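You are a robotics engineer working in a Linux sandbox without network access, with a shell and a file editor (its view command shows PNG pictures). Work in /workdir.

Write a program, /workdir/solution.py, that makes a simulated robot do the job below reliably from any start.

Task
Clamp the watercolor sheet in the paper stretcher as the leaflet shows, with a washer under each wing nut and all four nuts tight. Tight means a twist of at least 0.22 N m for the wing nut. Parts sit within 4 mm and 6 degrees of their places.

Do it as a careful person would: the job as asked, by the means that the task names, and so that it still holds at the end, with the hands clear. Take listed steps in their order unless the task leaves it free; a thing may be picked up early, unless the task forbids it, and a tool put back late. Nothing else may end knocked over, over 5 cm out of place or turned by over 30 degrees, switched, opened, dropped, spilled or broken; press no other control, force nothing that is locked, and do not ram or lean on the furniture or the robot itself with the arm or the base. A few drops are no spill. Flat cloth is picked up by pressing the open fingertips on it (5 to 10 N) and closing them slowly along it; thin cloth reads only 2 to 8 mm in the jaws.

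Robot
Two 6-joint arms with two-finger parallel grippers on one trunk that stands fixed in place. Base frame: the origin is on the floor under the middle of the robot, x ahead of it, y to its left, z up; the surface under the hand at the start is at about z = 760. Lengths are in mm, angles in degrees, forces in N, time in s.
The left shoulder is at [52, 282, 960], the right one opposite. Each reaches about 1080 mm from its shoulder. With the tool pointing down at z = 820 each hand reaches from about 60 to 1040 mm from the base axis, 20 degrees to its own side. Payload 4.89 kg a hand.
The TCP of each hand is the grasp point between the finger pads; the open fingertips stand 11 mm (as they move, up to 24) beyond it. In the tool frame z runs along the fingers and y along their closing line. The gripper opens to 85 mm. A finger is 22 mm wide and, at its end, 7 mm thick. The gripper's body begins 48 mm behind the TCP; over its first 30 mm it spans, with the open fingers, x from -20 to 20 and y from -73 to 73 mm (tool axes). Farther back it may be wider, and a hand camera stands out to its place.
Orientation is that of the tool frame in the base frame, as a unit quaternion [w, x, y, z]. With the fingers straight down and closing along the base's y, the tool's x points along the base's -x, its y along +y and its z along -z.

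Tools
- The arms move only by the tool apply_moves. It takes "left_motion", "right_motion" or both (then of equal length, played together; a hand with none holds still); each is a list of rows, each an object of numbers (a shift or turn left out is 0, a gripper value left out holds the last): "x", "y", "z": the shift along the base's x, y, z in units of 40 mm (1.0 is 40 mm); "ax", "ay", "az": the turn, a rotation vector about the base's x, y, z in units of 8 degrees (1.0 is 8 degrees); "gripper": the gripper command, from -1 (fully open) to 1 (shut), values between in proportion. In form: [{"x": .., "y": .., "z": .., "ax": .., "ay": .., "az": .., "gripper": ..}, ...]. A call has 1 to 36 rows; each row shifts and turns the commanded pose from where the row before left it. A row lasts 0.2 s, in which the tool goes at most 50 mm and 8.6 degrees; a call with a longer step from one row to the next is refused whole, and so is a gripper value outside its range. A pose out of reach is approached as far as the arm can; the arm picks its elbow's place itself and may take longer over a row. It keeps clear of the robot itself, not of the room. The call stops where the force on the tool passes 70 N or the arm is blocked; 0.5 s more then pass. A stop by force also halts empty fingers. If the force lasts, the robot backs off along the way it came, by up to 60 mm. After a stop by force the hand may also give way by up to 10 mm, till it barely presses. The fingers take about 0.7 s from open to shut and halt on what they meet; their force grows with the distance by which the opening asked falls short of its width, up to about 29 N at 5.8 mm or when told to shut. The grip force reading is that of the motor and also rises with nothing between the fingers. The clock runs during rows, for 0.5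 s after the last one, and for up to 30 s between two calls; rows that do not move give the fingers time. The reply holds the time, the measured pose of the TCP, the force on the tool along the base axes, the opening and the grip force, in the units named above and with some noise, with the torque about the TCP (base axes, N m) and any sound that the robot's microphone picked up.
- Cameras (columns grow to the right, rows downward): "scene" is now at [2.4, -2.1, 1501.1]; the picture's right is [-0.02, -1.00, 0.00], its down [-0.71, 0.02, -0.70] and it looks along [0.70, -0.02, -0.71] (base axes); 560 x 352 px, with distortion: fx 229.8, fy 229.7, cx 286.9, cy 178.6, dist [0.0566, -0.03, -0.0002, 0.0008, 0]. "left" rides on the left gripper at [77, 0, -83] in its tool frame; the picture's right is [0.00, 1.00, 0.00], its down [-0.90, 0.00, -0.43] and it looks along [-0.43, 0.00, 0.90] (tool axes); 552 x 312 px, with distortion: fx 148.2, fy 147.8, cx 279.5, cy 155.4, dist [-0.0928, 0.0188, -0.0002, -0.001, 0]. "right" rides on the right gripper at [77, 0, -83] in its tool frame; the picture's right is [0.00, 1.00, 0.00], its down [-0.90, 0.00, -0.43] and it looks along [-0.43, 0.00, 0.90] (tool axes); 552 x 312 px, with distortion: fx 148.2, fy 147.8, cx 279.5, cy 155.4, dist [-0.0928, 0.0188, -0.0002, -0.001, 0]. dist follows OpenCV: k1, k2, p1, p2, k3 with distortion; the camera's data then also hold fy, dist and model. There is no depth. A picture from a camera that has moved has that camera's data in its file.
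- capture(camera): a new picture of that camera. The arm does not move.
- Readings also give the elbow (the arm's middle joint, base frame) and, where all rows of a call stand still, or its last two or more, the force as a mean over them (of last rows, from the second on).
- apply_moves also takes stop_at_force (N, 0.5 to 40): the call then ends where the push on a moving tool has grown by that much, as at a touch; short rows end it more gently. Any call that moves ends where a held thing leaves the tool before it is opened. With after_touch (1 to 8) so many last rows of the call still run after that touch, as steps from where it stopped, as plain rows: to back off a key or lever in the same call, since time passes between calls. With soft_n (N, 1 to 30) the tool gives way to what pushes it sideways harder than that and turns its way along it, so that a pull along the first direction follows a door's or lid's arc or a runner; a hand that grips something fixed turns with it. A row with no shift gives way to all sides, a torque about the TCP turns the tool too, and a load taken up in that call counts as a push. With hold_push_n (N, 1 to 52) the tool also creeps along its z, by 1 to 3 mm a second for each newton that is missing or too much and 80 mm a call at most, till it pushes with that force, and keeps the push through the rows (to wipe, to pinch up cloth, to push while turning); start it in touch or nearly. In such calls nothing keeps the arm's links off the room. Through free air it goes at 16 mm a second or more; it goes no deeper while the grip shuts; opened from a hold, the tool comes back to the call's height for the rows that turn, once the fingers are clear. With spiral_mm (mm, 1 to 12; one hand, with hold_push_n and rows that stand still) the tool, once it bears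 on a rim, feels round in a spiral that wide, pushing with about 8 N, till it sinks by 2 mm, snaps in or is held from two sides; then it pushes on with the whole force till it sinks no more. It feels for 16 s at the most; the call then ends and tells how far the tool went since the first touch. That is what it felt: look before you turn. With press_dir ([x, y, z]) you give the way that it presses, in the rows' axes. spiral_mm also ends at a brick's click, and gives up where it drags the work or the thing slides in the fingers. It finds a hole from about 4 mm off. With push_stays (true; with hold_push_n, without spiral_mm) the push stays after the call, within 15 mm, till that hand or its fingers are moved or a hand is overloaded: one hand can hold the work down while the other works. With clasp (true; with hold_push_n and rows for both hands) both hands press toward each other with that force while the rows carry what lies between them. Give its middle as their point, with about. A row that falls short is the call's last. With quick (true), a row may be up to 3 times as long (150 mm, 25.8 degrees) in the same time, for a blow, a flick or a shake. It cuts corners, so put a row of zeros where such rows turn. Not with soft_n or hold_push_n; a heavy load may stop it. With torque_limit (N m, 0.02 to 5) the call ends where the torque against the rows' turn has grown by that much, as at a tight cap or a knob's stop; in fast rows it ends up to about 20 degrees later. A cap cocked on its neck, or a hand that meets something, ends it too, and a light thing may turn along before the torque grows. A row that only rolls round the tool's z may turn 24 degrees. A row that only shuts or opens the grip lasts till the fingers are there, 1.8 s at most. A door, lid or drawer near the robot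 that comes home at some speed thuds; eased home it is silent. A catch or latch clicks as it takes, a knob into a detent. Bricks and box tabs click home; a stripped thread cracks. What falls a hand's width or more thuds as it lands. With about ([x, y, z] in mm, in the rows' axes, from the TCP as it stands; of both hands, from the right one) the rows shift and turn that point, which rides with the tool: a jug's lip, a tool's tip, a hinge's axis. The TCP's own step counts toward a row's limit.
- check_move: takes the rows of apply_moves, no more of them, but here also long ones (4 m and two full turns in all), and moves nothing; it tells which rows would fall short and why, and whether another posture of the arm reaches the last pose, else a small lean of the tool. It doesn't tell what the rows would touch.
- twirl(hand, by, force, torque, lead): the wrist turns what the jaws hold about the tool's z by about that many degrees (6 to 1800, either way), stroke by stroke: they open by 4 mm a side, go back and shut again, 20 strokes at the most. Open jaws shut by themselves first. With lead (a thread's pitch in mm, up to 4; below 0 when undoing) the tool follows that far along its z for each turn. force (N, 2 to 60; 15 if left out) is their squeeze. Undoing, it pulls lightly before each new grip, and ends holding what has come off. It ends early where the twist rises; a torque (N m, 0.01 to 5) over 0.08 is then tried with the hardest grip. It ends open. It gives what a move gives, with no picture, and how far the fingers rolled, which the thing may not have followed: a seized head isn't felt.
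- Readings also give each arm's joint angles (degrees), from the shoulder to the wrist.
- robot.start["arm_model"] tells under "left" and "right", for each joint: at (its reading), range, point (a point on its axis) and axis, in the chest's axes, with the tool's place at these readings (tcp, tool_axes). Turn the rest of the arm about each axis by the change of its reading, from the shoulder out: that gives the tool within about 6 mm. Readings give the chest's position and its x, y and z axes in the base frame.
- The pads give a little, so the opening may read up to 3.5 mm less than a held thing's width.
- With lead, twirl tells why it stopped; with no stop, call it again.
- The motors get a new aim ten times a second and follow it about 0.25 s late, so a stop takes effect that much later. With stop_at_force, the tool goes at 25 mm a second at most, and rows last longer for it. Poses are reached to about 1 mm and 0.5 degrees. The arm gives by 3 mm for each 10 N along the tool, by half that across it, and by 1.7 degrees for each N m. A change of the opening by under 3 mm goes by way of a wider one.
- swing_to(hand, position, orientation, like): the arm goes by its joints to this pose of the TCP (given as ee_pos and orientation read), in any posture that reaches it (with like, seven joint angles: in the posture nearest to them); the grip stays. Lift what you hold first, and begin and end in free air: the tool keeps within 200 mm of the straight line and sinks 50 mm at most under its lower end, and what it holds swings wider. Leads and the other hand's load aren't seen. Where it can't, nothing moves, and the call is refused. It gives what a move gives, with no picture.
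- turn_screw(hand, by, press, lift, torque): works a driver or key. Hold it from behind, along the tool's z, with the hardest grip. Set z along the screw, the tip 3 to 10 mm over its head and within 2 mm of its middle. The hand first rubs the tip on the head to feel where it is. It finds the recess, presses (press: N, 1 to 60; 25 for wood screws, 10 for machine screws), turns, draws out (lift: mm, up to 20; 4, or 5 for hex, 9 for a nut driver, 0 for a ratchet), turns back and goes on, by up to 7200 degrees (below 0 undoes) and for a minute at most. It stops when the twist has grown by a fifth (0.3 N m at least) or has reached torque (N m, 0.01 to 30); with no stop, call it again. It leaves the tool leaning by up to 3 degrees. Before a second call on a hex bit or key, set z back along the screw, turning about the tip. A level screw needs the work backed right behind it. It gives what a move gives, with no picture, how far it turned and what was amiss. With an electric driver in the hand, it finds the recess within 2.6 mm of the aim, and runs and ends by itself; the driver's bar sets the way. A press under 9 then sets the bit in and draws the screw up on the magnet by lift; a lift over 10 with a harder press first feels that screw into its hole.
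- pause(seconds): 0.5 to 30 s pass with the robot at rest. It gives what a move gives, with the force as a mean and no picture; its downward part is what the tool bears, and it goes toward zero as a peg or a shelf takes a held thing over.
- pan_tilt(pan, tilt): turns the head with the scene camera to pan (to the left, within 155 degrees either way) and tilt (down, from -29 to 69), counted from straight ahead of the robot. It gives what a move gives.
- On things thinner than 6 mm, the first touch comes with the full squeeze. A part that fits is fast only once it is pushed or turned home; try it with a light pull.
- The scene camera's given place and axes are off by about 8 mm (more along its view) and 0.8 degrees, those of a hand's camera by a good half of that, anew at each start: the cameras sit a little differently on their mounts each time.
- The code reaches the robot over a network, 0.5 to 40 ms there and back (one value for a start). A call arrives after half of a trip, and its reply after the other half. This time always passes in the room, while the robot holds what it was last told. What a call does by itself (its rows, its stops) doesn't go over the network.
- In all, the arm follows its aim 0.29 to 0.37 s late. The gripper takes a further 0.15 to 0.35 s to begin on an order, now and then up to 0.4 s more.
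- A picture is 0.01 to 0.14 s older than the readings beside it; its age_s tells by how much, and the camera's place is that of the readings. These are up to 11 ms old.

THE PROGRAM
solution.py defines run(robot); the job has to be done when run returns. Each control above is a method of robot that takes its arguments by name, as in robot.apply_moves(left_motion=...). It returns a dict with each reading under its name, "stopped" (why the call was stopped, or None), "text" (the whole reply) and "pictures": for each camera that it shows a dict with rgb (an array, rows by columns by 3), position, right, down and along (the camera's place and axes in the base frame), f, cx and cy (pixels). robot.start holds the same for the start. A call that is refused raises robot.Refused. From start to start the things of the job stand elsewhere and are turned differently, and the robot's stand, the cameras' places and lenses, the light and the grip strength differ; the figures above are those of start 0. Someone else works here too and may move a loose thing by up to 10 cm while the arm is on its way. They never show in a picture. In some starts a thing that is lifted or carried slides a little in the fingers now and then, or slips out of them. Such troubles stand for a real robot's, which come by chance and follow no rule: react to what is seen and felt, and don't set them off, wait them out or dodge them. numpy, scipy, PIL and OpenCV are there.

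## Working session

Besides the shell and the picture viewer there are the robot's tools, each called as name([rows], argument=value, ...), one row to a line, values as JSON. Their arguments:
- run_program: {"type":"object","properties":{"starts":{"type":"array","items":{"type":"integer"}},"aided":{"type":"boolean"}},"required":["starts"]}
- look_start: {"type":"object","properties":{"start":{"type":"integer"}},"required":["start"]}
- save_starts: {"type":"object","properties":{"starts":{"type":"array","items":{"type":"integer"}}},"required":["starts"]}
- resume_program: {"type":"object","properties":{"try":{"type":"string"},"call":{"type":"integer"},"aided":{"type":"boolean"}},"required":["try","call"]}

Start 0 reads:
time_s: 0.0
left_ee_pos: [561.3, 256.2, 1032.7]
left_orientation: [0.0, 0.0, 1.0, 0.0]
left_force: [0.1, -0.3, 0.6]
left_ft_torque: [0.0, 0.02, 0.04]
left_grip_width: 85.1
left_gripper_force: 0.0
left_joint angles: [3.3, 4.5, 0.0, 101.7, 106.2, 90.0, 3.3]
left_elbow: [93.7, 409.8, 1382.8]
right_ee_pos: [575.3, -144.1, 1005.8]
right_orientation: [0.0, 0.0, 1.0, 0.0]
right_force: [-0.1, -0.1, 0.7]
right_ft_torque: [0.0, -0.02, 0.01]
right_grip_width: 85.1
right_gripper_force: 0.1
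right_joint angles: [14.9, 13.3, 0.0, 95.4, 108.7, 90.0, 14.9]
right_elbow: [153.9, -386.0, 1374.8]
chest position: [-0.0, -0.1, 960.0]
chest axes: [[1.0, -0.0002, 0.0], [0.0002, 1.0, 0.0], [0.0, 0.0, 1.0]]
head pan, tilt: [-1.4, 45.4]
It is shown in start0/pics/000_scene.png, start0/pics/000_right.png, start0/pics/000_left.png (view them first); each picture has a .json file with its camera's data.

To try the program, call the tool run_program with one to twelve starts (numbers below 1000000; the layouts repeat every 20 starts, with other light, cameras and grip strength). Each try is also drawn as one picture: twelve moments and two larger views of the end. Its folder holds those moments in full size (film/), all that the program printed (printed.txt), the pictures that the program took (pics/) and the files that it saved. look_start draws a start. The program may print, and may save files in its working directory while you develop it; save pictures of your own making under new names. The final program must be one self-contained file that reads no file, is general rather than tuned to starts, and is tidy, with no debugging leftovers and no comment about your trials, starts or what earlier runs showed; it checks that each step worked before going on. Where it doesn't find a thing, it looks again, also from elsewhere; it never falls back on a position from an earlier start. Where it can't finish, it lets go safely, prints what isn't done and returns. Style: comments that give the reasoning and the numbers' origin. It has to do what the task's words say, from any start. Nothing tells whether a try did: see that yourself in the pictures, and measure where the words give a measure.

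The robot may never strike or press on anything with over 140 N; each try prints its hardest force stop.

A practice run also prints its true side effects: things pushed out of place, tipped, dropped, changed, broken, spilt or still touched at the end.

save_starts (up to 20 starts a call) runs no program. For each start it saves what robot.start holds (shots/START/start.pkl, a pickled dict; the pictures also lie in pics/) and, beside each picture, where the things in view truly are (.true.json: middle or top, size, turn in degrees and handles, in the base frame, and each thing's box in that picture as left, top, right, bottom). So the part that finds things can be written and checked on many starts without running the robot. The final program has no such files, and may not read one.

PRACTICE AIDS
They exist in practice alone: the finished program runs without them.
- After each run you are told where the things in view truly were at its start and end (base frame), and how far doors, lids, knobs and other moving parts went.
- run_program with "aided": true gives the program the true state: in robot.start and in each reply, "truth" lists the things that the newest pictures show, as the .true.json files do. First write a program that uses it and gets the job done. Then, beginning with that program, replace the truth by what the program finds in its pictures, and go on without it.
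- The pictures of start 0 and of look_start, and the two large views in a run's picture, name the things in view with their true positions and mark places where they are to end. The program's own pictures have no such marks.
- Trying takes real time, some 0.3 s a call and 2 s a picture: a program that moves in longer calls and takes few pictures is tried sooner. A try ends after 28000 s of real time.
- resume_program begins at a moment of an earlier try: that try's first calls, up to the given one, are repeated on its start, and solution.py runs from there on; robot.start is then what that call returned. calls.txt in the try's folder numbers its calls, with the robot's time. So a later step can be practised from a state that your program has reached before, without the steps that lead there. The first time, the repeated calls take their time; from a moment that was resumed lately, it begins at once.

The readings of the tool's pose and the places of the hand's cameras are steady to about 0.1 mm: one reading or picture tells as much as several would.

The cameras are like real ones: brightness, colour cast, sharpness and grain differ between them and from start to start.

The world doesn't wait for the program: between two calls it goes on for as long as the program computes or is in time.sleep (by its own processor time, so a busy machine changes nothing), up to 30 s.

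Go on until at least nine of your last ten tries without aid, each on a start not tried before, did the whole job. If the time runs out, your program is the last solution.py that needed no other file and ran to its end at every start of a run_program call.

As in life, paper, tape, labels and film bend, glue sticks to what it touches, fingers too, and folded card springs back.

```bash
cd /workdir; ls -laR . | head -50; cat start0/pics/*.json; nproc; free -g; python3 -c "import cv2, scipy, numpy; print(cv2.__version__, scipy.__version__, numpy.__version__)"
```

```text
.:
total 16
drwxr-xr-x  4 agent agent 4096 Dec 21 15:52 .
drwxr-xr-x 22 root  root  4096 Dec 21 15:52 ..
drwxr-xr-x  2 agent agent 4096 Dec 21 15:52 pics
drwxr-xr-x  3 agent agent 4096 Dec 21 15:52 start0

./pics:
total 8
drwxr-xr-x 2 agent agent 4096 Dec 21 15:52 .
drwxr-xr-x 4 agent agent 4096 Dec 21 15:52 ..

./start0:
total 12
drwxr-xr-x 3 agent agent 4096 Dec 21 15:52 .
drwxr-xr-x 4 agent agent 4096 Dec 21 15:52 ..
drwxr-xr-x 2 agent agent 4096 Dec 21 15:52 pics

./start0/pics:
total 744
drwxr-xr-x 2 agent agent   4096 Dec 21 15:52 .
drwxr-xr-x 3 agent agent   4096 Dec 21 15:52 ..
-rw-r--r-- 1 agent agent    270 Jan  1  1970 000_left.json
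-rw-r--r-- 1 agent agent 240076 Jan  1  1970 000_left.png
-rw-r--r-- 1 agent agent    271 Jan  1  1970 000_right.json
-rw-r--r-- 1 agent agent 222992 Jan  1  1970 000_right.png
-rw-r--r-- 1 agent agent    271 Jan  1  1970 000_scene.json
-rw-r--r-- 1 agent agent 270422 Jan  1  1970 000_scene.png
{"position": [484.2, 256.8, 1116.2], "right": [-0.0012, 1.0, 0.0006], "down": [0.9029, 0.0009, 0.4299], "along": [0.4299, 0.001, -0.9029], "f": 148.2, "cx": 279.5, "cy": 155.4, "fy": 147.8, "dist": [-0.0928, 0.0188, -0.0002, -0.001, 0], "model": "radial", "age_s": 0.02}{"position": [499.7, -143.4, 1088.7], "right": [-0.0007, 1.0, 0.0016], "down": [0.9031, -0.0, 0.4296], "along": [0.4296, 0.0017, -0.9031], "f": 148.2, "cx": 279.5, "cy": 155.4, "fy": 147.8, "dist": [-0.0928, 0.0188, -0.0002, -0.001, 0], "model": "radial", "age_s": 0.024}{"position": [2.4, -2.1, 1501.1], "right": [-0.0241, -0.9997, 0.0], "down": [-0.7113, 0.0171, -0.7027], "along": [0.7025, -0.0169, -0.7115], "f": 229.8, "cx": 286.9, "cy": 178.6, "fy": 229.7, "dist": [0.0566, -0.03, -0.0002, 0.0008, 0], "model": "radial", "age_s": 0.038}2
               total        used        free      shared  buff/cache   available
Mem:               3           0           3           0           0           3
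Swap:              0           0           0
4.12.0 1.16.1 2.3.5
```

View /workdir/start0/pics/000_scene.png

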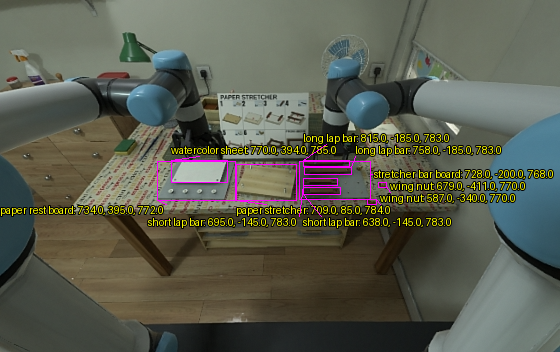

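View /workdir/start0/pics/000_right.png

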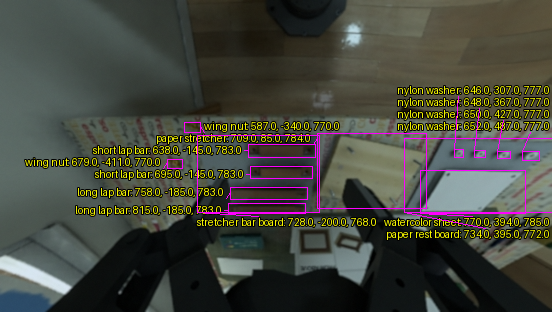

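View /workdir/start0/pics/000_left.png

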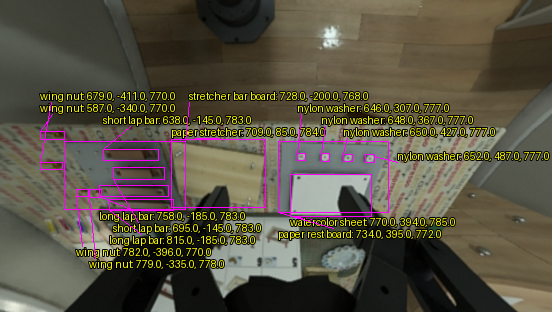

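save_starts(starts=[0,1,2,3,4,5,6,7,8,9,10,11,12,13,14,15,16,17,18,19])

```text
shots/0: start.pkl, pics/000_scene.true.json, pics/000_right.true.json, pics/000_left.true.json
shots/1: start.pkl, pics/000_scene.true.json, pics/000_right.true.json, pics/000_left.true.json
shots/2: start.pkl, pics/000_scene.true.json, pics/000_right.true.json, pics/000_left.true.json
shots/3: start.pkl, pics/000_scene.true.json, pics/000_right.true.json, pics/000_left.true.json
shots/4: start.pkl, pics/000_scene.true.json, pics/000_right.true.json, pics/000_left.true.json
shots/5: start.pkl, pics/000_scene.true.json, pics/000_right.true.json, pics/000_left.true.json
shots/6: start.pkl, pics/000_scene.true.json, pics/000_right.true.json, pics/000_left.true.json
shots/7: start.pkl, pics/000_scene.true.json, pics/000_right.true.json, pics/000_left.true.json
shots/8: start.pkl, pics/000_scene.true.json, pics/000_right.true.json, pics/000_left.true.json
shots/9: start.pkl, pics/000_scene.true.json, pics/000_right.true.json, pics/000_left.true.json
shots/10: start.pkl, pics/000_scene.true.json, pics/000_right.true.json, pics/000_left.true.json
shots/11: start.pkl, pics/000_scene.true.json, pics/000_right.true.json, pics/000_left.true.json
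shots/12: start.pkl, pics/000_scene.true.json, pics/000_right.true.json, pics/000_left.true.json
shots/13: start.pkl, pics/000_scene.true.json, pics/000_right.true.json, pics/000_left.true.json
shots/14: start.pkl, pics/000_scene.true.json, pics/000_right.true.json, pics/000_left.true.json
shots/15: start.pkl, pics/000_scene.true.json, pics/000_right.true.json, pics/000_left.true.json
shots/16: start.pkl, pics/000_scene.true.json, pics/000_right.true.json, pics/000_left.true.json
shots/17: start.pkl, pics/000_scene.true.json, pics/000_right.true.json, pics/000_left.true.json
shots/18: start.pkl, pics/000_scene.true.json, pics/000_right.true.json, pics/000_left.true.json
shots/19: start.pkl, pics/000_scene.true.json, pics/000_right.true.json, pics/000_left.true.json
```

```bash
cd /workdir; ls shots/0 shots/0/pics; cat shots/0/pics/000_scene.true.json; echo; cat shots/0/pics/000_left.true.json; python3 -c "
import pickle
d=pickle.load(open('shots/0/start.pkl','rb'))
for k,v in d.items():
    if k=='pictures':
        for c,p in v.items():
            print(c,{a:(b if a!='rgb' else b.shape) for a,b in p.items()})
    else: print(k,':',v)
"
```

```text
shots/0:
pics
start.pkl

shots/0/pics:
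000_left.json
000_left.png
000_left.true.json
000_right.json
000_right.png
000_right.true.json
000_scene.json
000_scene.png
000_scene.true.json
{"time_s": 0.0, "things": [{"name": "paper stretcher", "centre": [709.0, 85.0, 784.0], "size": [236.0, 170.0, 47.0], "yaw": -100.0, "tilt": 0, "foot_top_z": [760.0, 807.0], "box": [236, 164, 296, 200]}, {"name": "watercolor sheet", "centre": [770.0, 394.0, 785.0], "size": [210.0, 148.0, 1.0], "yaw": -92.0, "tilt": 0, "foot_top_z": [784.0, 785.0], "box": [171, 160, 227, 182]}, {"name": "short lap bar", "centre": [638.0, -145.0, 783.0], "size": [148.0, 26.0, 14.0], "yaw": -90.0, "tilt": 0, "foot_top_z": [776.0, 790.0], "box": [303, 187, 340, 194]}, {"name": "long lap bar", "centre": [758.0, -185.0, 783.0], "size": [210.0, 26.0, 14.0], "yaw": -90.0, "tilt": 0, "foot_top_z": [776.0, 790.0], "box": [304, 167, 351, 174]}, {"name": "short lap bar", "centre": [695.0, -145.0, 783.0], "size": [148.0, 26.0, 14.0], "yaw": -90.0, "tilt": 0, "foot_top_z": [776.0, 790.0], "box": [303, 178, 337, 185]}, {"name": "long lap bar", "centre": [815.0, -185.0, 783.0], "size": [210.0, 26.0, 14.0], "yaw": -90.0, "tilt": 0, "foot_top_z": [776.0, 790.0], "box": [303, 160, 349, 166]}, {"name": "nylon washer", "centre": [652.0, 487.0, 777.0], "size": [20.0, 20.0, 5.0], "yaw": -92.0, "tilt": 0, "foot_top_z": [775.0, 780.0]}, {"name": "nylon washer", "centre": [650.0, 427.0, 777.0], "size": [20.0, 20.0, 5.0], "yaw": -92.0, "tilt": 0, "foot_top_z": [775.0, 780.0]}, {"name": "nylon washer", "centre": [648.0, 367.0, 777.0], "size": [20.0, 20.0, 5.0], "yaw": -92.0, "tilt": 0, "foot_top_z": [775.0, 780.0]}, {"name": "nylon washer", "centre": [646.0, 307.0, 777.0], "size": [20.0, 20.0, 5.0], "yaw": -92.0, "tilt": 0, "foot_top_z": [775.0, 780.0]}, {"name": "wing nut",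 "centre": [782.0, -396.0, 770.0], "size": [34.0, 14.0, 20.0], "yaw": -62.0, "tilt": 0, "foot_top_z": [760.0, 780.0]}, {"name": "wing nut", "centre": [587.0, -340.0, 770.0], "size": [34.0, 14.0, 20.0], "yaw": 68.0, "tilt": 0, "foot_top_z": [760.0, 780.0], "box": [367, 199, 376, 204]}, {"name": "wing nut", "centre": [679.0, -411.0, 770.0], "size": [34.0, 14.0, 20.0], "yaw": 56.0, "tilt": 0, "foot_top_z": [760.0, 780.0], "box": [378, 182, 386, 187]}, {"name": "wing nut", "centre": [779.0, -335.0, 778.0], "size": [34.0, 14.0, 20.0], "yaw": -70.0, "tilt": 0, "foot_top_z": [768.0, 788.0]}, {"name": "stretcher bar board", "centre": [728.0, -200.0, 768.0], "size": [280.0, 235.0, 16.0], "yaw": -90.0, "tilt": 0, "foot_top_z": [760.0, 776.0], "box": [299, 161, 370, 199]}, {"name": "paper rest board", "centre": [734.0, 395.0, 772.0], "size": [280.0, 235.0, 24.0], "yaw": -92.0, "tilt": 0, "foot_top_z": [760.0, 784.0], "box": [157, 161, 235, 200]}]}
{"time_s": 0.0, "things": [{"name": "paper stretcher", "centre": [709.0, 85.0, 784.0], "size": [236.0, 170.0, 47.0], "yaw": -100.0, "tilt": 0, "foot_top_z": [760.0, 807.0], "box": [171, 139, 265, 207]}, {"name": "watercolor sheet", "centre": [770.0, 394.0, 785.0], "size": [210.0, 148.0, 1.0], "yaw": -92.0, "tilt": 0, "foot_top_z": [784.0, 785.0], "box": [290, 174, 371, 216]}, {"name": "short lap bar", "centre": [638.0, -145.0, 783.0], "size": [148.0, 26.0, 14.0], "yaw": -90.0, "tilt": 0, "foot_top_z": [776.0, 790.0], "box": [103, 149, 158, 160]}, {"name": "long lap bar", "centre": [758.0, -185.0, 783.0], "size": [210.0, 26.0, 14.0], "yaw": -90.0, "tilt": 0, "foot_top_z": [776.0, 790.0], "box": [99, 185, 168, 196]}, {"name": "short lap bar", "centre": [695.0, -145.0, 783.0], "size": [148.0, 26.0, 14.0], "yaw": -90.0, "tilt": 0, "foot_top_z":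 [776.0, 790.0], "box": [113, 167, 164, 179]}, {"name": "long lap bar", "centre": [815.0, -185.0, 783.0], "size": [210.0, 26.0, 14.0], "yaw": -90.0, "tilt": 0, "foot_top_z": [776.0, 790.0], "box": [109, 199, 173, 210]}, {"name": "nylon washer", "centre": [652.0, 487.0, 777.0], "size": [20.0, 20.0, 5.0], "yaw": -92.0, "tilt": 0, "foot_top_z": [775.0, 780.0], "box": [365, 154, 374, 162]}, {"name": "nylon washer", "centre": [650.0, 427.0, 777.0], "size": [20.0, 20.0, 5.0], "yaw": -92.0, "tilt": 0, "foot_top_z": [775.0, 780.0], "box": [343, 154, 352, 161]}, {"name": "nylon washer", "centre": [648.0, 367.0, 777.0], "size": [20.0, 20.0, 5.0], "yaw": -92.0, "tilt": 0, "foot_top_z": [775.0, 780.0], "box": [321, 153, 329, 161]}, {"name": "nylon washer", "centre": [646.0, 307.0, 777.0], "size": [20.0, 20.0, 5.0], "yaw": -92.0, "tilt": 0, "foot_top_z": [775.0, 780.0], "box": [297, 153, 305, 160]}, {"name": "wing nut", "centre": [782.0, -396.0, 770.0], "size": [34.0, 14.0, 20.0], "yaw": -62.0, "tilt": 0, "foot_top_z": [760.0, 780.0], "box": [76, 189, 88, 196]}, {"name": "wing nut", "centre": [587.0, -340.0, 770.0], "size": [34.0, 14.0, 20.0], "yaw": 68.0, "tilt": 0, "foot_top_z": [760.0, 780.0], "box": [40, 131, 64, 139]}, {"name": "wing nut", "centre": [679.0, -411.0, 770.0], "size": [34.0, 14.0, 20.0], "yaw": 56.0, "tilt": 0, "foot_top_z": [760.0, 780.0], "box": [40, 162, 62, 169]}, {"name": "wing nut", "centre": [779.0, -335.0, 778.0], "size": [34.0, 14.0, 20.0], "yaw": -70.0, "tilt": 0, "foot_top_z": [768.0, 788.0], "box": [89, 189, 101, 197]}, {"name": "stretcher bar board", "centre": [728.0, -200.0, 768.0], "size": [280.0, 235.0, 16.0], "yaw": -90.0, "tilt": 0, "foot_top_z": [760.0, 776.0], "box": [64, 141, 185, 209]}, {"name": "paper rest board", "centre": [734.0, 395.0, 772.0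], "size": [280.0, 235.0, 24.0], "yaw": -92.0, "tilt": 0, "foot_top_z": [760.0, 784.0], "box": [278, 141, 388, 212]}]}stopped : None
text : time_s: 0.0
left_ee_pos: [561.3, 256.2, 1032.7]
left_orientation: [0.0, 0.0, 1.0, 0.0]
left_force: [0.1, -0.3, 0.6]
left_ft_torque: [0.0, 0.02, 0.04]
left_grip_width: 85.1
left_gripper_force: 0.0
left_joint angles: [3.3, 4.5, 0.0, 101.7, 106.2, 90.0, 3.3]
left_elbow: [93.7, 409.8, 1382.8]
right_ee_pos: [575.3, -144.1, 1005.8]
right_orientation: [0.0, 0.0, 1.0, 0.0]
right_force: [-0.1, -0.1, 0.7]
right_ft_torque: [0.0, -0.02, 0.01]
right_grip_width: 85.1
right_gripper_force: 0.1
right_joint angles: [14.9, 13.3, 0.0, 95.4, 108.7, 90.0, 14.9]
right_elbow: [153.9, -386.0, 1374.8]
chest position: [-0.0, -0.1, 960.0]
chest axes: [[1.0, -0.0002, 0.0], [0.0002, 1.0, 0.0], [0.0, 0.0, 1.0]]
head pan, tilt: [-1.4, 45.4]
time_s : 0.0
left_ee_pos : [561.3, 256.2, 1032.7]
left_orientation : [0.0, 0.0, 1.0, 0.0]
left_force : [0.1, -0.3, 0.6]
left_ft_torque : [0.0, 0.02, 0.04]
left_grip_width : 85.1
left_gripper_force : 0.0
left_joint angles : [3.3, 4.5, 0.0, 101.7, 106.2, 90.0, 3.3]
left_elbow : [93.7, 409.8, 1382.8]
right_ee_pos : [575.3, -144.1, 1005.8]
right_orientation : [0.0, 0.0, 1.0, 0.0]
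right_force : [-0.1, -0.1, 0.7]
right_ft_torque : [0.0, -0.02, 0.01]
right_grip_width : 85.1
right_gripper_force : 0.1
right_joint angles : [14.9, 13.3, 0.0, 95.4, 108.7, 90.0, 14.9]
right_elbow : [153.9, -386.0, 1374.8]
chest position : [-0.0, -0.1, 960.0]
chest axes : [[1.0, -0.0002, 0.0], [0.0002, 1.0, 0.0], [0.0, 0.0, 1.0]]
head pan, tilt : [-1.4, 45.4]
scene {'position': array([   2.4,   -2.1, 1501.1]), 'right': array([-0.0241, -0.9997,  0.    ]), 'down': array([-0.7113,  0.0171, -0.7027]), 'along': array([ 0.7025, -0.0169, -0.7115]), 'f': 229.8, 'cx': 286.9, 'cy': 178.6, 'fy': 229.7, 'dist': array([ 0.0566, -0.03  , -0.0002,  0.0008,  0.    ]), 'model': 'radial', 'age_s': 0.038, 'rgb': (352, 560, 3)}
right {'position': array([ 499.7, -143.4, 1088.7]), 'right': array([-7.0e-04,  1.0e+00,  1.6e-03]), 'down': array([ 0.9031, -0.    ,  0.4296]), 'along': array([ 0.4296,  0.0017, -0.9031]), 'f': 148.2, 'cx': 279.5, 'cy': 155.4, 'fy': 147.8, 'dist': array([-0.0928,  0.0188, -0.0002, -0.001 ,  0.    ]), 'model': 'radial', 'age_s': 0.024, 'rgb': (312, 552, 3)}
left {'position': array([ 484.2,  256.8, 1116.2]), 'right': array([-1.2e-03,  1.0e+00,  6.0e-04]), 'down': array([9.029e-01, 9.000e-04, 4.299e-01]), 'along': array([ 0.4299,  0.001 , -0.9029]), 'f': 148.2, 'cx': 279.5, 'cy': 155.4, 'fy': 147.8, 'dist': array([-0.0928,  0.0188, -0.0002, -0.001 ,  0.    ]), 'model': 'radial', 'age_s': 0.02, 'rgb': (312, 552, 3)}
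arm_model : {'left': {'at': [3.33, 4.5, 0.0, 101.66, 106.18, 89.98, 3.33], 'range': [[-170.0, 170.0], [-95.0, 112.0], [0.0, 0.0], [2.0, 164.0], [-66.0, 273.0], [-170.0, 170.0], [-175.0, 175.0]], 'point': [[60.0, 420.0, 0.0], [52.0, 282.2, 0.0], [52.0, 282.2, 0.0], [92.9, 411.1, 423.7], [468.8, 389.2, 314.6], [461.4, 262.4, 314.6], [561.3, 256.6, 214.6]], 'axis': [[0.0, 0.0, -1.0], [0.0581, 0.9983, 0.0], [0.0, 0.0, 0.0], [0.0581, 0.9983, 0.0], [-0.0581, -0.9983, 0.0], [0.9983, -0.0581, 0.0003], [-0.0002, 0.0003, 1.0]], 'slides': [False, False, False, False, False, False, False], 'tcp': [561.3, 256.5, 72.6], 'tool_axes': [[-1.0, 0.0, -0.0002], [0.0, 1.0, -0.0003], [0.0002, -0.0003, -1.0]]}, 'right': {'at': [14.91, 13.3, 0.0, 95.39, 108.69, 89.96, 14.91], 'range': [[-170.0, 170.0], [-95.0, 112.0], [0.0, 0.0], [2.0, 164.0], [-66.0, 273.0], [-170.0, 170.0], [-175.0, 175.0]], 'point': [[60.0, -420.0, 0.0], [24.5, -286.6, 0.0], [24.5, -286.6, 0.0], [152.7, -388.1, 413.6], [511.5, -292.6, 288.0], [478.8, -169.8, 288.0], [575.4, -144.0, 188.0]], 'axis': [[0.0, 0.0, 1.0], [-0.2573, 0.9663, 0.0], [0.0, 0.0, 0.0], [-0.2573, 0.9663, 0.0], [0.2573, -0.9663, 0.0], [-0.9663, -0.2573, 0.0001], [-0.0002, 0.0006, -1.0]], 'slides': [False, False, False, False, False, False, False], 'tcp': [575.4, -144.0, 45.9], 'tool_axes': [[-1.0, 0.0, 0.0002], [0.0, 1.0, 0.0006], [-0.0002, 0.0006, -1.0]]}}
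```

```bash
cd /workdir; mkdir -p v; python3 -c "
from PIL import Image
im=Image.open('shots/0/pics/000_scene.png').crop((130,70,430,230)).resize((1500,800),Image.LANCZOS); im.save('v/a.png')
"
```

```text
(no output)
```

View /workdir/v/a.png

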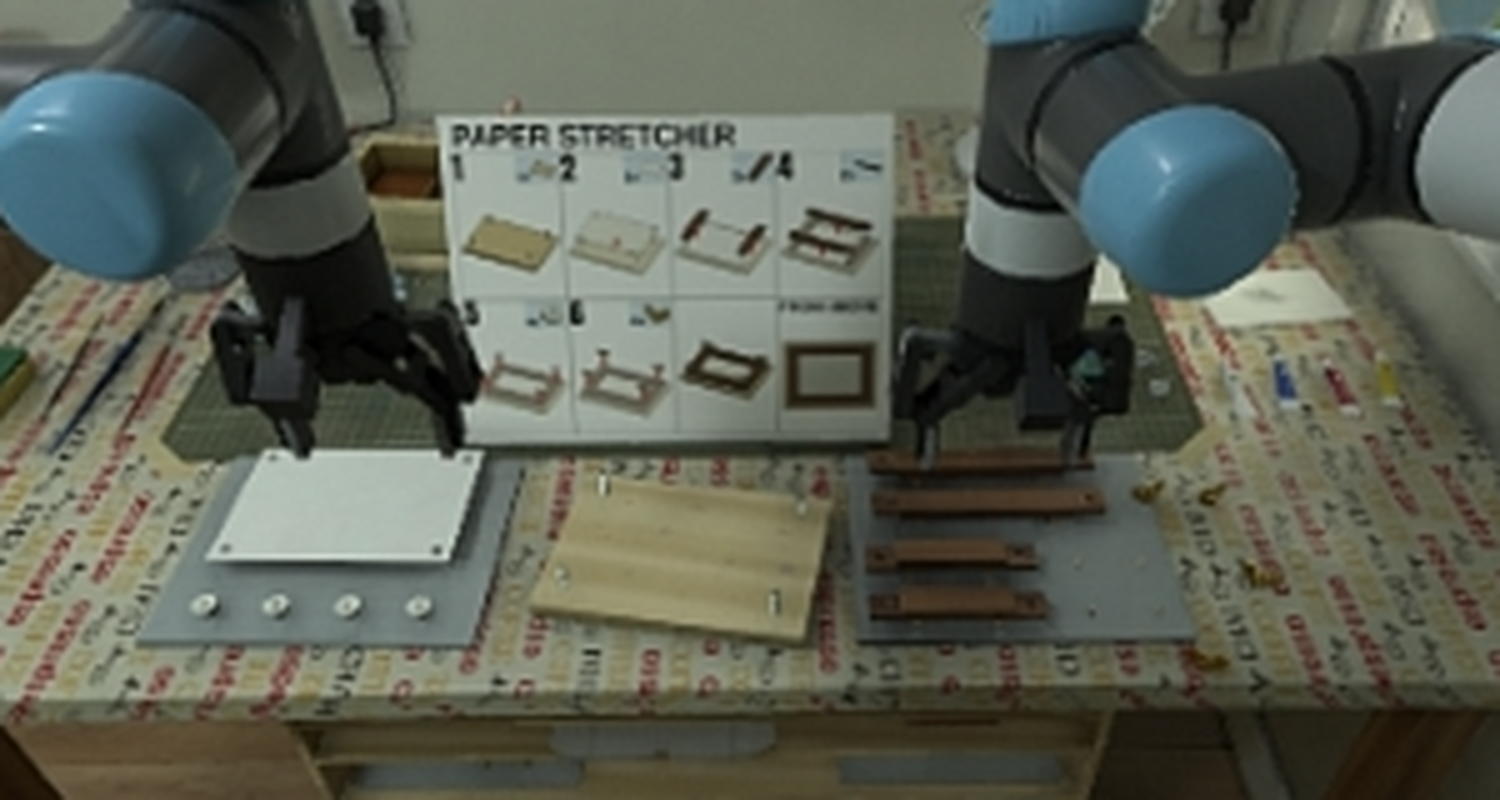

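```bash
cd /workdir; python3 -c "
import json,pickle
for s in range(20):
    th={}
    for c in ['scene','left','right']:
        for t in json.load(open(f'shots/{s}/pics/000_{c}.true.json'))['things']:
            th[(t['name'],tuple(t['centre']))]=t
    d=pickle.load(open(f'shots/{s}/start.pkl','rb'))
    print('==',s,d['left_ee_pos'],d['right_ee_pos'],d['head pan, tilt'],d['chest position'], d['pictures']['scene']['f'], d['pictures']['left']['f'], d['pictures']['right']['f'])
    o={}
    for (n,c),t in th.items(): o.setdefault(n,[]).append((tuple(int(x) for x in c),int(t['yaw']))+((t['tilt'],) if t['tilt'] else ()))
    for n in ['paper stretcher','watercolor sheet','paper rest board','stretcher bar board','wing nut']:
        print('  ',n,o.get(n))
    print('  sizes',set((t['name'][:12],tuple(int(x) for x in t['size'])) for t in th.values()) if s<3 else len(th))
"
python3 -c "
from PIL import Image
W=Image.new('RGB',(4*500,5*280))
for s in range(20):
    im=Image.open(f'shots/{s}/pics/000_scene.png').crop((110,60,460,256)).resize((500,280),Image.LANCZOS)
    W.paste(im,((s%4)*500,(s//4)*280))
W.save('v/a.png')
"
```

```text
== 0 [561.3, 256.2, 1032.7] [575.3, -144.1, 1005.8] [-1.4, 45.4] [-0.0, -0.1, 960.0] 229.8 148.2 148.2
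   paper stretcher [((709, 85, 784), -100)]
   watercolor sheet [((770, 394, 785), -92)]
   paper rest board [((734, 395, 772), -92)]
   stretcher bar board [((728, -200, 768), -90)]
   wing nut [((782, -396, 770), -62), ((587, -340, 770), 68), ((679, -411, 770), 56), ((779, -335, 778), -70)]
  sizes {('long lap bar', (210, 26, 14)), ('stretcher ba', (280, 235, 16)), ('paper rest b', (280, 235, 24)), ('short lap ba', (148, 26, 14)), ('watercolor s', (210, 148, 1)), ('wing nut', (34, 14, 20)), ('nylon washer', (20, 20, 5)), ('paper stretc', (236, 170, 47))}
== 1 [666.0, 276.8, 1027.8] [597.2, -292.0, 1096.8] [2.9, 47.2] [0.0, -0.0, 959.9] 229.6 148.2 148.2
   paper stretcher [((755, 50, 784), -90)]
   watercolor sheet [((766, 354, 785), -93)]
   paper rest board [((730, 356, 772), -93)]
   stretcher bar board [((722, -233, 768), -93)]
   wing nut [((629, -230, 778), -168), ((608, -430, 770), 136), ((659, -414, 770), -33), ((736, -368, 778), 97)]
  sizes {('long lap bar', (210, 26, 14)), ('stretcher ba', (280, 235, 16)), ('paper rest b', (280, 235, 24)), ('short lap ba', (148, 26, 14)), ('watercolor s', (210, 148, 1)), ('wing nut', (34, 14, 20)), ('nylon washer', (20, 20, 5)), ('paper stretc', (236, 170, 47))}
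== 2 [523.9, 363.8, 1074.7] [549.0, -112.6, 1082.9] [3.0, 48.3] [-0.1, -0.0, 959.9] 274.1 148.2 148.2
   paper stretcher [((698, 114, 784), -91)]
   watercolor sheet [((714, 400, 785), -90)]
   paper rest board [((678, 400, 772), -90)]
   stretcher bar board [((678, -200, 768), -90)]
   wing nut [((660, -279, 778), -173), ((556, -385, 770), 23), ((594, -31, 770), -180), ((570, -351, 770), 177)]
  sizes {('long lap bar', (210, 26, 14)), ('stretcher ba', (280, 235, 16)), ('paper rest b', (280, 235, 24)), ('short lap ba', (148, 26, 14)), ('watercolor s', (210, 148, 1)), ('wing nut', (34, 14, 20)), ('nylon washer', (20, 20, 5)), ('paper stretc', (236, 170, 47))}
== 3 [604.8, 231.4, 1021.4] [593.6, -213.9, 1079.8] [-2.3, 47.6] [0.1, 0.1, 960.1] 276.5 148.2 148.2
   paper stretcher [((688, 48, 784), -91)]
   watercolor sheet [((722, 331, 785), -91)]
   paper rest board [((685, 332, 772), -91)]
   stretcher bar board [((678, -250, 768), -90)]
   wing nut [((740, -386, 778), -9), ((531, -217, 770), -71), ((553, -448, 770), 16), ((601, -339, 778), 45)]
  sizes 16
== 4 [708.2, 351.8, 1002.5] [590.2, -186.7, 1077.2] [3.2, 50.9] [-0.1, -0.0, 960.0] 267.7 148.2 148.2
   paper stretcher [((638, 49, 784), -91)]
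   watercolor sheet [((666, 332, 785), -87)]
   paper rest board [((630, 330, 772), -87)]
   stretcher bar board [((628, -250, 768), -90)]
   wing nut [((579, -363, 778), 140), ((485, -170, 770), -93), ((626, -453, 770), -83), ((530, -400, 770), 171)]
  sizes 16
== 5 [563.7, 281.7, 1007.8] [617.6, -154.0, 1005.8] [4.3, 47.9] [0.0, 0.1, 960.1] 232.2 148.2 148.2
   paper stretcher [((699, 87, 784), -91)]
   watercolor sheet [((715, 394, 785), -92)]
   paper rest board [((679, 395, 772), -92)]
   stretcher bar board [((678, -200, 768), -90)]
   wing nut [((692, -391, 770), 149), ((572, 49, 770), -64), ((578, -387, 770), 9), ((742, -336, 778), 32)]
  sizes 16
== 6 [576.0, 330.5, 1043.6] [518.1, -213.9, 1099.5] [1.8, 45.8] [0.1, 0.0, 959.9] 286.9 148.2 148.2
   paper stretcher [((687, 59, 784), -78)]
   watercolor sheet [((764, 350, 785), -90)]
   paper rest board [((728, 350, 772), -90)]
   stretcher bar board [((728, -250, 768), -90)]
   wing nut [((592, -179, 770), -155), ((608, -412, 770), -5), ((626, -457, 770), 149), ((724, -490, 770), -40)]
  sizes 16
== 7 [551.5, 99.2, 1062.3] [620.4, -447.1, 1094.1] [-14.2, 50.9] [-0.1, 0.1, 960.0] 262.3 148.2 148.2
   paper stretcher [((605, -100, 784), -90)]
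   watercolor sheet [((623, 194, 785), -91)]
   paper rest board [((586, 195, 772), -91)]
   stretcher bar board [((578, -400, 768), -90)]
   wing nut [((533, -447, 778), 14), ((488, -649, 770), 26), ((598, -535, 778), 171), ((461, -576, 770), -23)]
  sizes 16
== 8 [577.3, 214.3, 1025.8] [544.4, -329.7, 1073.2] [-1.3, 36.9] [-0.0, 0.0, 960.0] 268.2 148.2 148.2
   paper stretcher [((675, -33, 784), -86)]
   watercolor sheet [((714, 250, 785), -90)]
   paper rest board [((678, 250, 772), -90)]
   stretcher bar board [((678, -350, 768), -90)]
   wing nut [((769, -463, 778), -6), ((691, -488, 778), -106), ((603, -441, 778), -96), ((668, -192, 770), 15)]
  sizes 16
== 9 [528.3, 186.6, 1055.7] [601.0, -258.0, 1089.9] [-3.7, 49.7] [-0.1, 0.0, 960.1] 260.5 148.2 148.2
   paper stretcher [((631, -26, 784), -89)]
   watercolor sheet [((664, 250, 785), -90)]
   paper rest board [((628, 250, 772), -90)]
   stretcher bar board [((628, -350, 768), -90)]
   wing nut [((658, -529, 770), -73), ((487, -447, 770), 44), ((548, -466, 778), -83), ((607, -555, 770), -115)]
  sizes 16
== 10 [691.9, 382.7, 1044.7] [545.8, -127.4, 1112.0] [1.6, 49.2] [-0.0, -0.0, 960.0] 288.9 148.2 148.2
   paper stretcher [((612, 62, 784), -179)]
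   watercolor sheet [((674, 395, 785), -90)]
   paper rest board [((638, 395, 772), -90)]
   stretcher bar board [((625, -191, 768), -87)]
   wing nut [((549, -386, 770), 35), ((524, -310, 778), -133), ((708, -324, 778), -69), ((601, -396, 770), -38)]
  sizes 16
== 11 [547.3, 121.0, 1102.4] [613.1, -311.1, 1019.9] [-9.4, 47.9] [0.1, -0.0, 960.1] 267.5 148.2 148.2
   paper stretcher [((634, -26, 784), -90)]
   watercolor sheet [((664, 250, 785), -90)]
   paper rest board [((628, 250, 772), -90)]
   stretcher bar board [((628, -350, 768), -90)]
   wing nut [((726, -248, 778), -5), ((600, -533, 770), 166), ((621, -481, 778), 29), ((662, -197, 770), -168)]
  sizes 16
== 12 [584.2, 364.7, 1099.2] [537.5, -158.8, 1006.7] [7.2, 42.7] [-0.1, -0.0, 960.1] 293.2 148.2 148.2
   paper stretcher [((755, 50, 784), -90)]
   watercolor sheet [((764, 350, 785), -90)]
   paper rest board [((728, 350, 772), -90)]
   stretcher bar board [((728, -250, 768), -90)]
   wing nut [((685, -308, 778), 108), ((587, -205, 770), -48), ((589, -52, 770), 76), ((672, -386, 778), -89)]
  sizes 16
== 13 [632.8, 272.6, 1035.0] [596.5, -222.3, 1043.9] [-1.7, 45.3] [0.0, -0.0, 959.9] 264.0 148.2 148.2
   paper stretcher [((745, 13, 784), -86)]
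   watercolor sheet [((767, 300, 785), -92)]
   paper rest board [((731, 301, 772), -92)]
   stretcher bar board [((728, -300, 768), -90)]
   wing nut [((615, -334, 778), 167), ((637, -504, 770), -140), ((745, -485, 770), 101), ((631, -452, 772), 130, 25)]
  sizes 16
== 14 [569.5, 370.9, 1024.0] [590.0, -183.4, 1017.9] [-1.5, 45.9] [0.0, -0.1, 960.1] 253.2 148.2 148.2
   paper stretcher [((750, 79, 784), -90)]
   watercolor sheet [((764, 400, 785), -92)]
   paper rest board [((728, 401, 772), -92)]
   stretcher bar board [((728, -200, 768), -90)]
   wing nut [((681, -231, 778), 135), ((677, -324, 778), 123), ((627, -367, 767), 6, 90), ((764, -319, 778), 7)]
  sizes 16
== 15 [559.4, 243.0, 1057.3] [699.6, -298.9, 1033.8] [-2.1, 52.1] [0.0, -0.2, 960.1] 243.5 148.2 148.2Traceback (most recent call last):
  File "<string>", line 11, in <module>
    for (n,c),t in th.items(): o.setdefault(n,[]).append((tuple(int(x) for x in c),int(t['yaw']))+((t['tilt'],) if t['tilt'] else ()))
                                                                                       ~^^^^^^^
KeyError: 'yaw'
```

View /workdir/v/a.png

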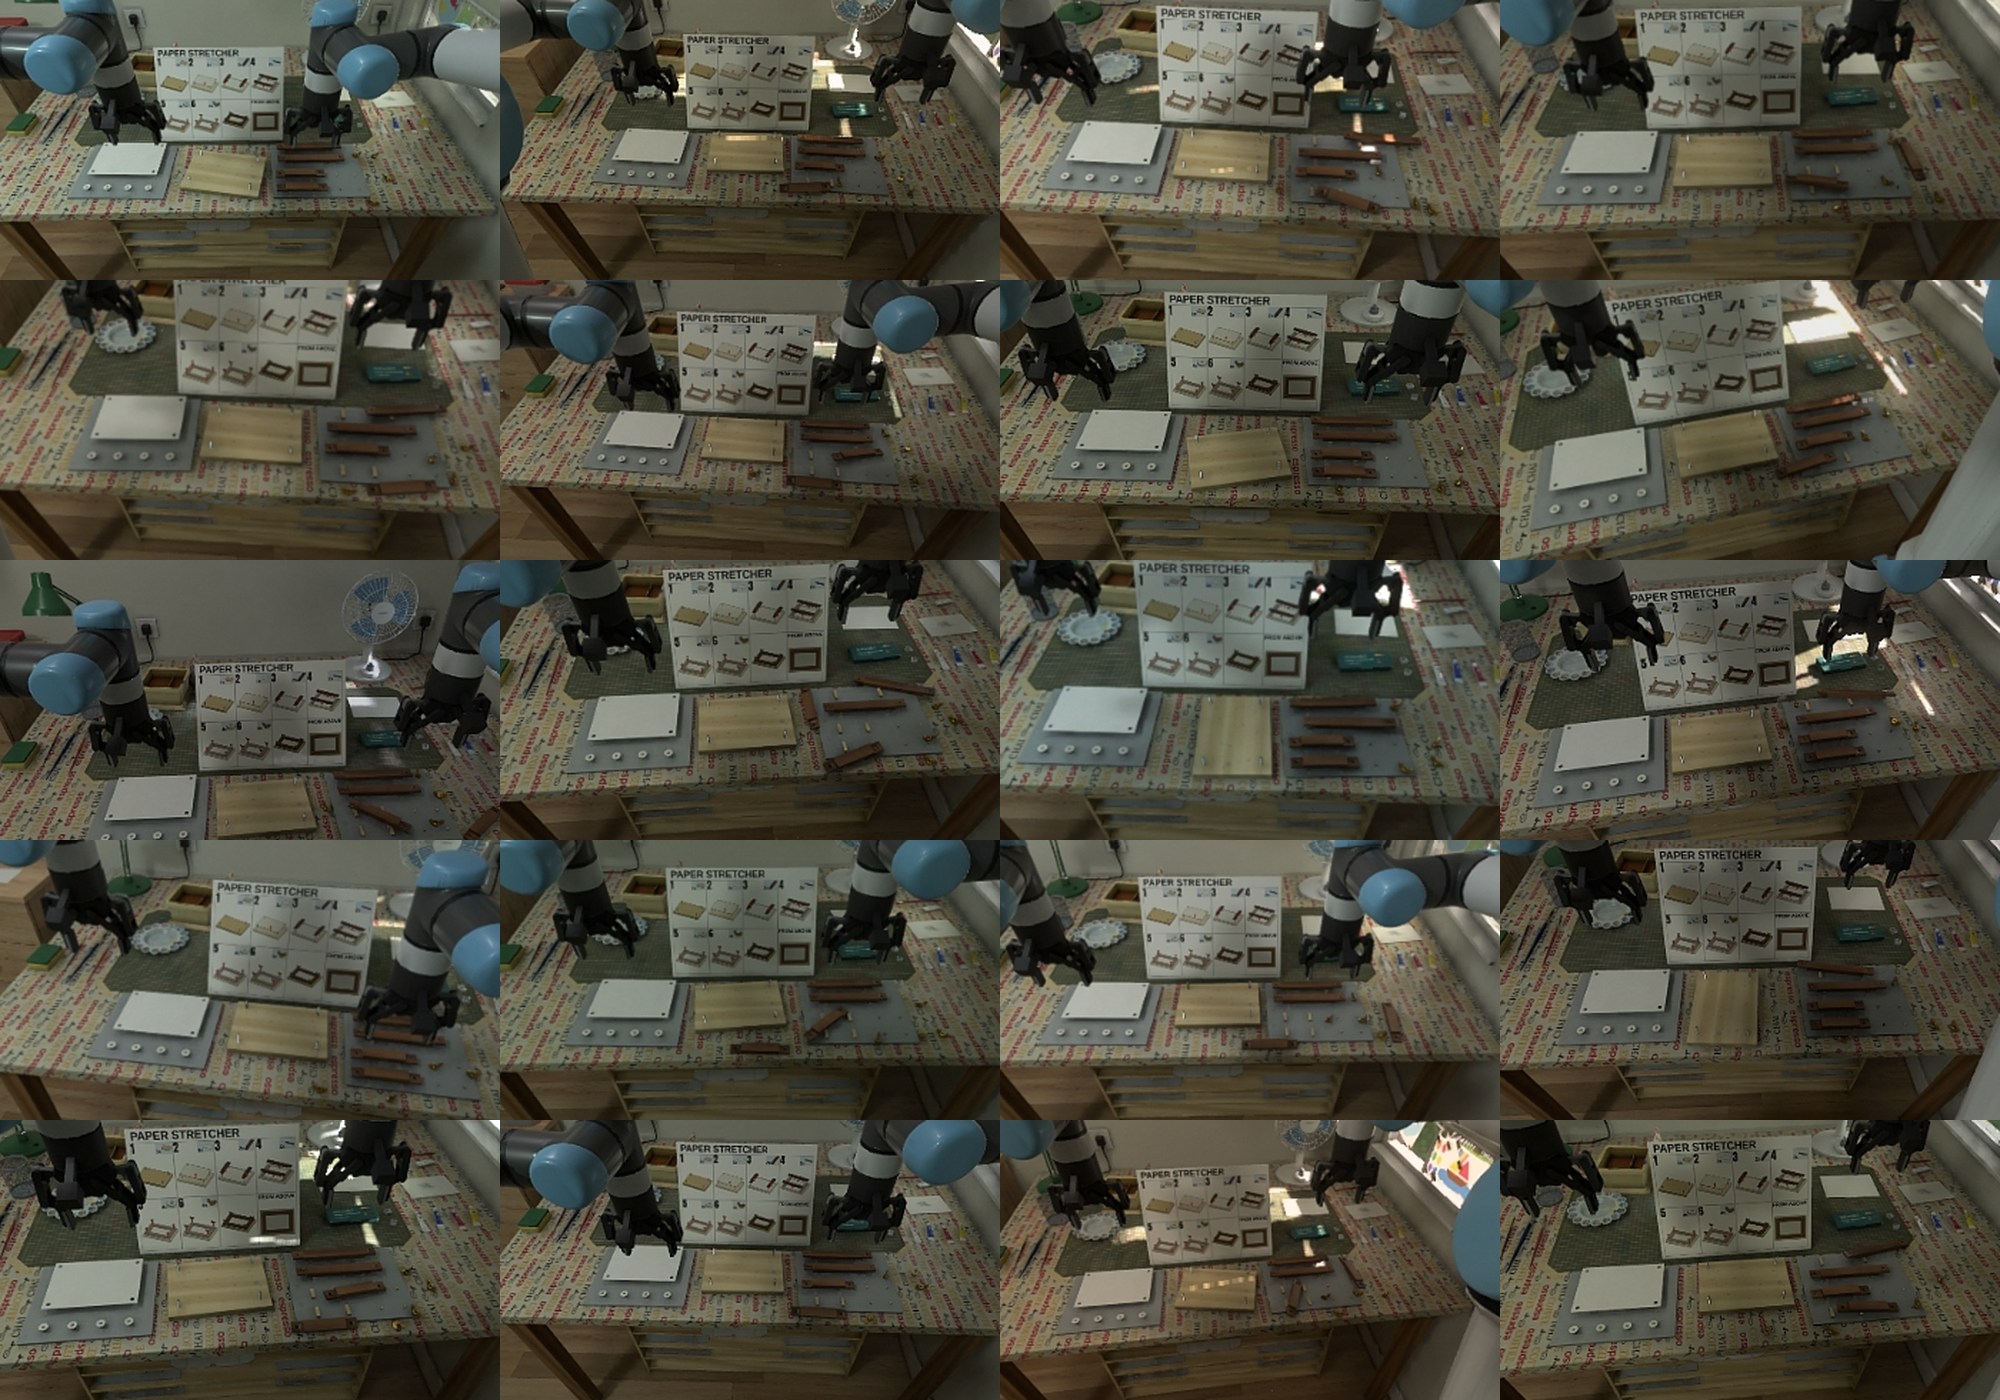

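```bash
cd /workdir; cat > tr.py <<'E'
import json,pickle
def truth(s):
    th={}
    for c in ['scene','left','right']:
        for t in json.load(open(f'/workdir/shots/{s}/pics/000_{c}.true.json'))['things']:
            th[(t['name'],tuple(t.get('centre',t.get('top',[]))))]=t
    return list(th.values())
E
python3 -c "
from tr import *
for s in range(20):
    th=truth(s)
    o={}
    for t in th:
        if 'yaw' not in t: print('   ??',t); continue
        o.setdefault(t['name'],[]).append(tuple(int(x) for x in t['centre'])+(int(t['yaw']),)+(('T',t['tilt'],t['foot_top_z']) if t['tilt'] else ()))
    print('==',s, 'short',o['short lap bar'],'long',o['long lap bar'])
    if s>=15:
      for n in ['paper stretcher','watercolor sheet','paper rest board','stretcher bar board','wing nut']:
        print('  ',n,o.get(n))
"; cat shots/*/pics/000_left.json | grep -o '"f": [0-9.]*\|"dist": [^]]*' | sort | uniq -c | sort -rn | head -5;  cat shots/1/pics/000_left.json shots/2/pics/000_left.json shots/2/pics/000_right.json
```

```text
== 0 short [(638, -145, 783, -90), (695, -145, 783, -90)] long [(758, -185, 783, -90), (815, -185, 783, -90)]
== 1 short [(611, -127, 777, -88, 'T', 31, [761.0, 793.0]), (691, -176, 783, -93)] long [(752, -219, 783, -93), (809, -222, 783, -93)]
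== 2 short [(565, -192, 780, 75, 'T', 31, [760.0, 799.0]), (645, -145, 783, -90)] long [(708, -185, 783, -90), (780, -305, 778, -88, 'T', 5, [762.0, 794.0])]
== 3 short [(604, -172, 783, -104, 'T', 16, [768.0, 798.0]), (688, -424, 767, -177)] long [(708, -235, 783, -90), (765, -235, 783, -90)]
== 4 short [(500, -283, 773, -83, 'T', 15, [760.0, 785.0]), (595, -195, 783, -90)] long [(658, -235, 783, -90), (731, -330, 780, -78, 'T', 5, [764.0, 797.0])]
== 5 short [(549, -112, 772, -93, 'T', 26, [760.0, 784.0]), (652, -241, 781, -75, 'T', 10, [768.0, 795.0])] long [(708, -185, 783, -90), (765, -185, 783, -90)]
== 6 short [(638, -195, 783, -90), (695, -195, 783, -90)] long [(758, -235, 783, -90), (815, -235, 783, -90)]
== 7 short [(487, -275, 778, -88, 'T', 9, [760.0, 796.0]), (545, -345, 783, -90)] long [(608, -385, 783, -90), (665, -385, 783, -90)]
== 8 short [(627, -312, 783, 53), (605, -558, 767, -53)] long [(708, -335, 783, -90), (765, -335, 783, -90)]
== 9 short [(506, -273, 777, -72, 'T', 9, [760.0, 793.0]), (677, -199, 771, 1, 'T', 21, [760.0, 783.0])] long [(658, -335, 783, -90), (734, -436, 775, -110)]
== 10 short [(532, -140, 783, -87), (589, -137, 783, -87)] long [(647, -205, 781, 87, 'T', 3, [768.0, 795.0]), (711, -172, 783, -87)]
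== 11 short [(538, -295, 783, -90), (595, -295, 783, -90)] long [(658, -335, 783, -90), (735, -417, 780, -102, 'T', 24, [768.0, 791.0])]
== 12 short [(638, -195, 783, -90), (695, -195, 783, -90)] long [(758, -235, 783, -90), (815, -235, 783, -90)]
== 13 short [(598, -40, 767, -92), (669, -214, 783, -49)] long [(758, -285, 783, -90), (815, -285, 783, -90)]
== 14 short [(598, -62, 771, 90, 'T', 20, [760.0, 782.0]), (681, -409, 767, -5)] long [(758, -185, 783, -90), (815, -185, 783, -90)]
   ?? {'name': 'watercolour set lid', 'centre': [834.0, -375.0, 779.0], 'handles': [[799.0, -378.0, 777.0]], 'moves': 'turns', 'axis': [-0.07, 1.0, 0.0], 'pivot': [869.0, -373.0, 774.0], 'now': -0.0, 'shut_open': [0.0, 184.0], 'box': [223, 161, 278, 185]}
== 15 short [(488, -245, 783, -90), (545, -245, 783, -90)] long [(608, -285, 783, -90), (676, -267, 783, 79)]
   paper stretcher [(560, 41, 784, 176)]
   watercolor sheet [(614, 300, 785, -90)]
   paper rest board None
   stretcher bar board [(578, -300, 768, -90)]
   wing nut [(623, -422, 778, 162), (450, -252, 770, 101), (483, -484, 770, 15), (475, -531, 770, 3)]
== 16 short [(551, -218, 772, 90, 'T', 23, [760.0, 783.0]), (640, -308, 783, 98, 'T', 1, [775.0, 791.0])] long [(708, -285, 783, -90), (765, -285, 783, -90)]
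   paper stretcher [(688, 12, 784, -87)]
   watercolor sheet [(714, 300, 785, -90)]
   paper rest board [(678, 300, 772, -90)]
   stretcher bar board [(678, -300, 768, -90)]
   wing nut [(540, -382, 767, -80, 'T', 90, [755.0, 778.0]), (702, -457, 770, -64), (567, -428, 778, 16), (647, -496, 770, -167)]
== 17 short [(549, -160, 772, -92, 'T', 24, [760.0, 783.0]), (645, -195, 783, -90)] long [(708, -235, 783, -90), (765, -235, 783, -90)]
   paper stretcher [(698, 51, 784, -89)]
   watercolor sheet [(714, 350, 785, -90)]
   paper rest board [(678, 350, 772, -90)]
   stretcher bar board [(678, -250, 768, -90)]
   wing nut [(654, -465, 770, -93), (708, -461, 770, -26), (688, -370, 778, -20), (532, -297, 767, -85, 'T', 90, [755.0, 778.0])]
== 18 short [(754, -458, 771, 7, 'T', 12, [760.0, 783.0]), (657, -238, 779, 158, 'T', 23, [768.0, 791.0])] long [(758, -285, 783, -90), (815, -285, 783, -90)]
   paper stretcher [(726, -8, 784, -101)]
   watercolor sheet [(765, 301, 785, -91)]
   paper rest board [(729, 301, 772, -91)]
   stretcher bar board [(728, -300, 768, -90)]
   wing nut [(639, -524, 770, -64), (583, -354, 770, 68), (646, -333, 778, 105), (647, -436, 778, -114)]
== 19 short [(540, -348, 783, 85, 'T', 1, [774.0, 791.0]), (595, -295, 783, -90)] long [(658, -335, 783, -90), (741, -438, 779, 106, 'T', 11, [759.0, 798.0])]
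   paper stretcher [(653, -57, 784, -90)]
   watercolor sheet [(666, 257, 785, -91)]
   paper rest board [(630, 257, 772, -91)]
   stretcher bar board [(628, -350, 768, -90)]
   wing nut [(488, -247, 770, 43), (622, -574, 770, -52), (503, -95, 770, -8), (538, -473, 778, -6)]
     20 "f": 148.2
     20 "dist": [-0.0928, 0.0188, -0.0002, -0.001, 0
{"position": [588.8, 276.7, 1111.6], "right": [-0.0001, 1.0, -0.0006], "down": [0.9022, 0.0004, 0.4314], "along": [0.4314, -0.0005, -0.9022], "f": 148.2, "cx": 279.5, "cy": 155.4, "fy": 147.8, "dist": [-0.0928, 0.0188, -0.0002, -0.001, 0], "model": "radial", "age_s": 0.045}{"position": [446.8, 363.7, 1157.9], "right": [0.0021, 1.0, -0.0007], "down": [0.9023, -0.0016, 0.4312], "along": [0.4312, -0.0015, -0.9023], "f": 148.2, "cx": 279.5, "cy": 155.4, "fy": 147.8, "dist": [-0.0928, 0.0188, -0.0002, -0.001, 0], "model": "radial", "age_s": 0.055}{"position": [472.8, -111.8, 1165.3], "right": [0.0028, 1.0, 0.0009], "down": [0.9021, -0.003, 0.4316], "along": [0.4316, -0.0005, -0.9021], "f": 148.2, "cx": 279.5, "cy": 155.4, "fy": 147.8, "dist": [-0.0928, 0.0188, -0.0002, -0.001, 0], "model": "radial", "age_s": 0.043}
```

look_start(start=14)

```text
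time_s: 0.0
left_ee_pos: [569.5, 370.9, 1024.0]
left_orientation: [0.0, 0.0, 1.0, 0.0]
left_force: [0.2, 0.0, 1.0]
left_ft_torque: [0.0, 0.01, 0.0]
left_grip_width: 85.1
left_gripper_force: 0.0
left_joint angles: [-9.7, 2.7, 0.0, 104.9, 107.6, 90.0, -9.7]
left_elbow: [80.6, 415.9, 1384.4]
right_ee_pos: [590.0, -183.4, 1017.9]
right_orientation: [0.0, 0.0, 1.0, 0.0]
right_force: [-0.1, 0.4, -0.2]
right_ft_torque: [-0.03, -0.01, 0.01]
right_grip_width: 85.4
right_gripper_force: 0.0
right_joint angles: [10.7, 12.3, 0.0, 94.9, 107.1, 90.0, 10.7]
right_elbow: [146.4, -394.0, 1376.5]
chest position: [0.0, -0.1, 960.1]
chest axes: [[1.0, -0.0002, 0.0], [0.0002, 1.0, 0.0], [0.0, 0.0, 1.0]]
head pan, tilt: [-1.5, 45.9]
pictures: runs/002_start14/pics/000_scene.png, runs/002_start14/pics/000_right.png, runs/002_start14/pics/000_left.png
```

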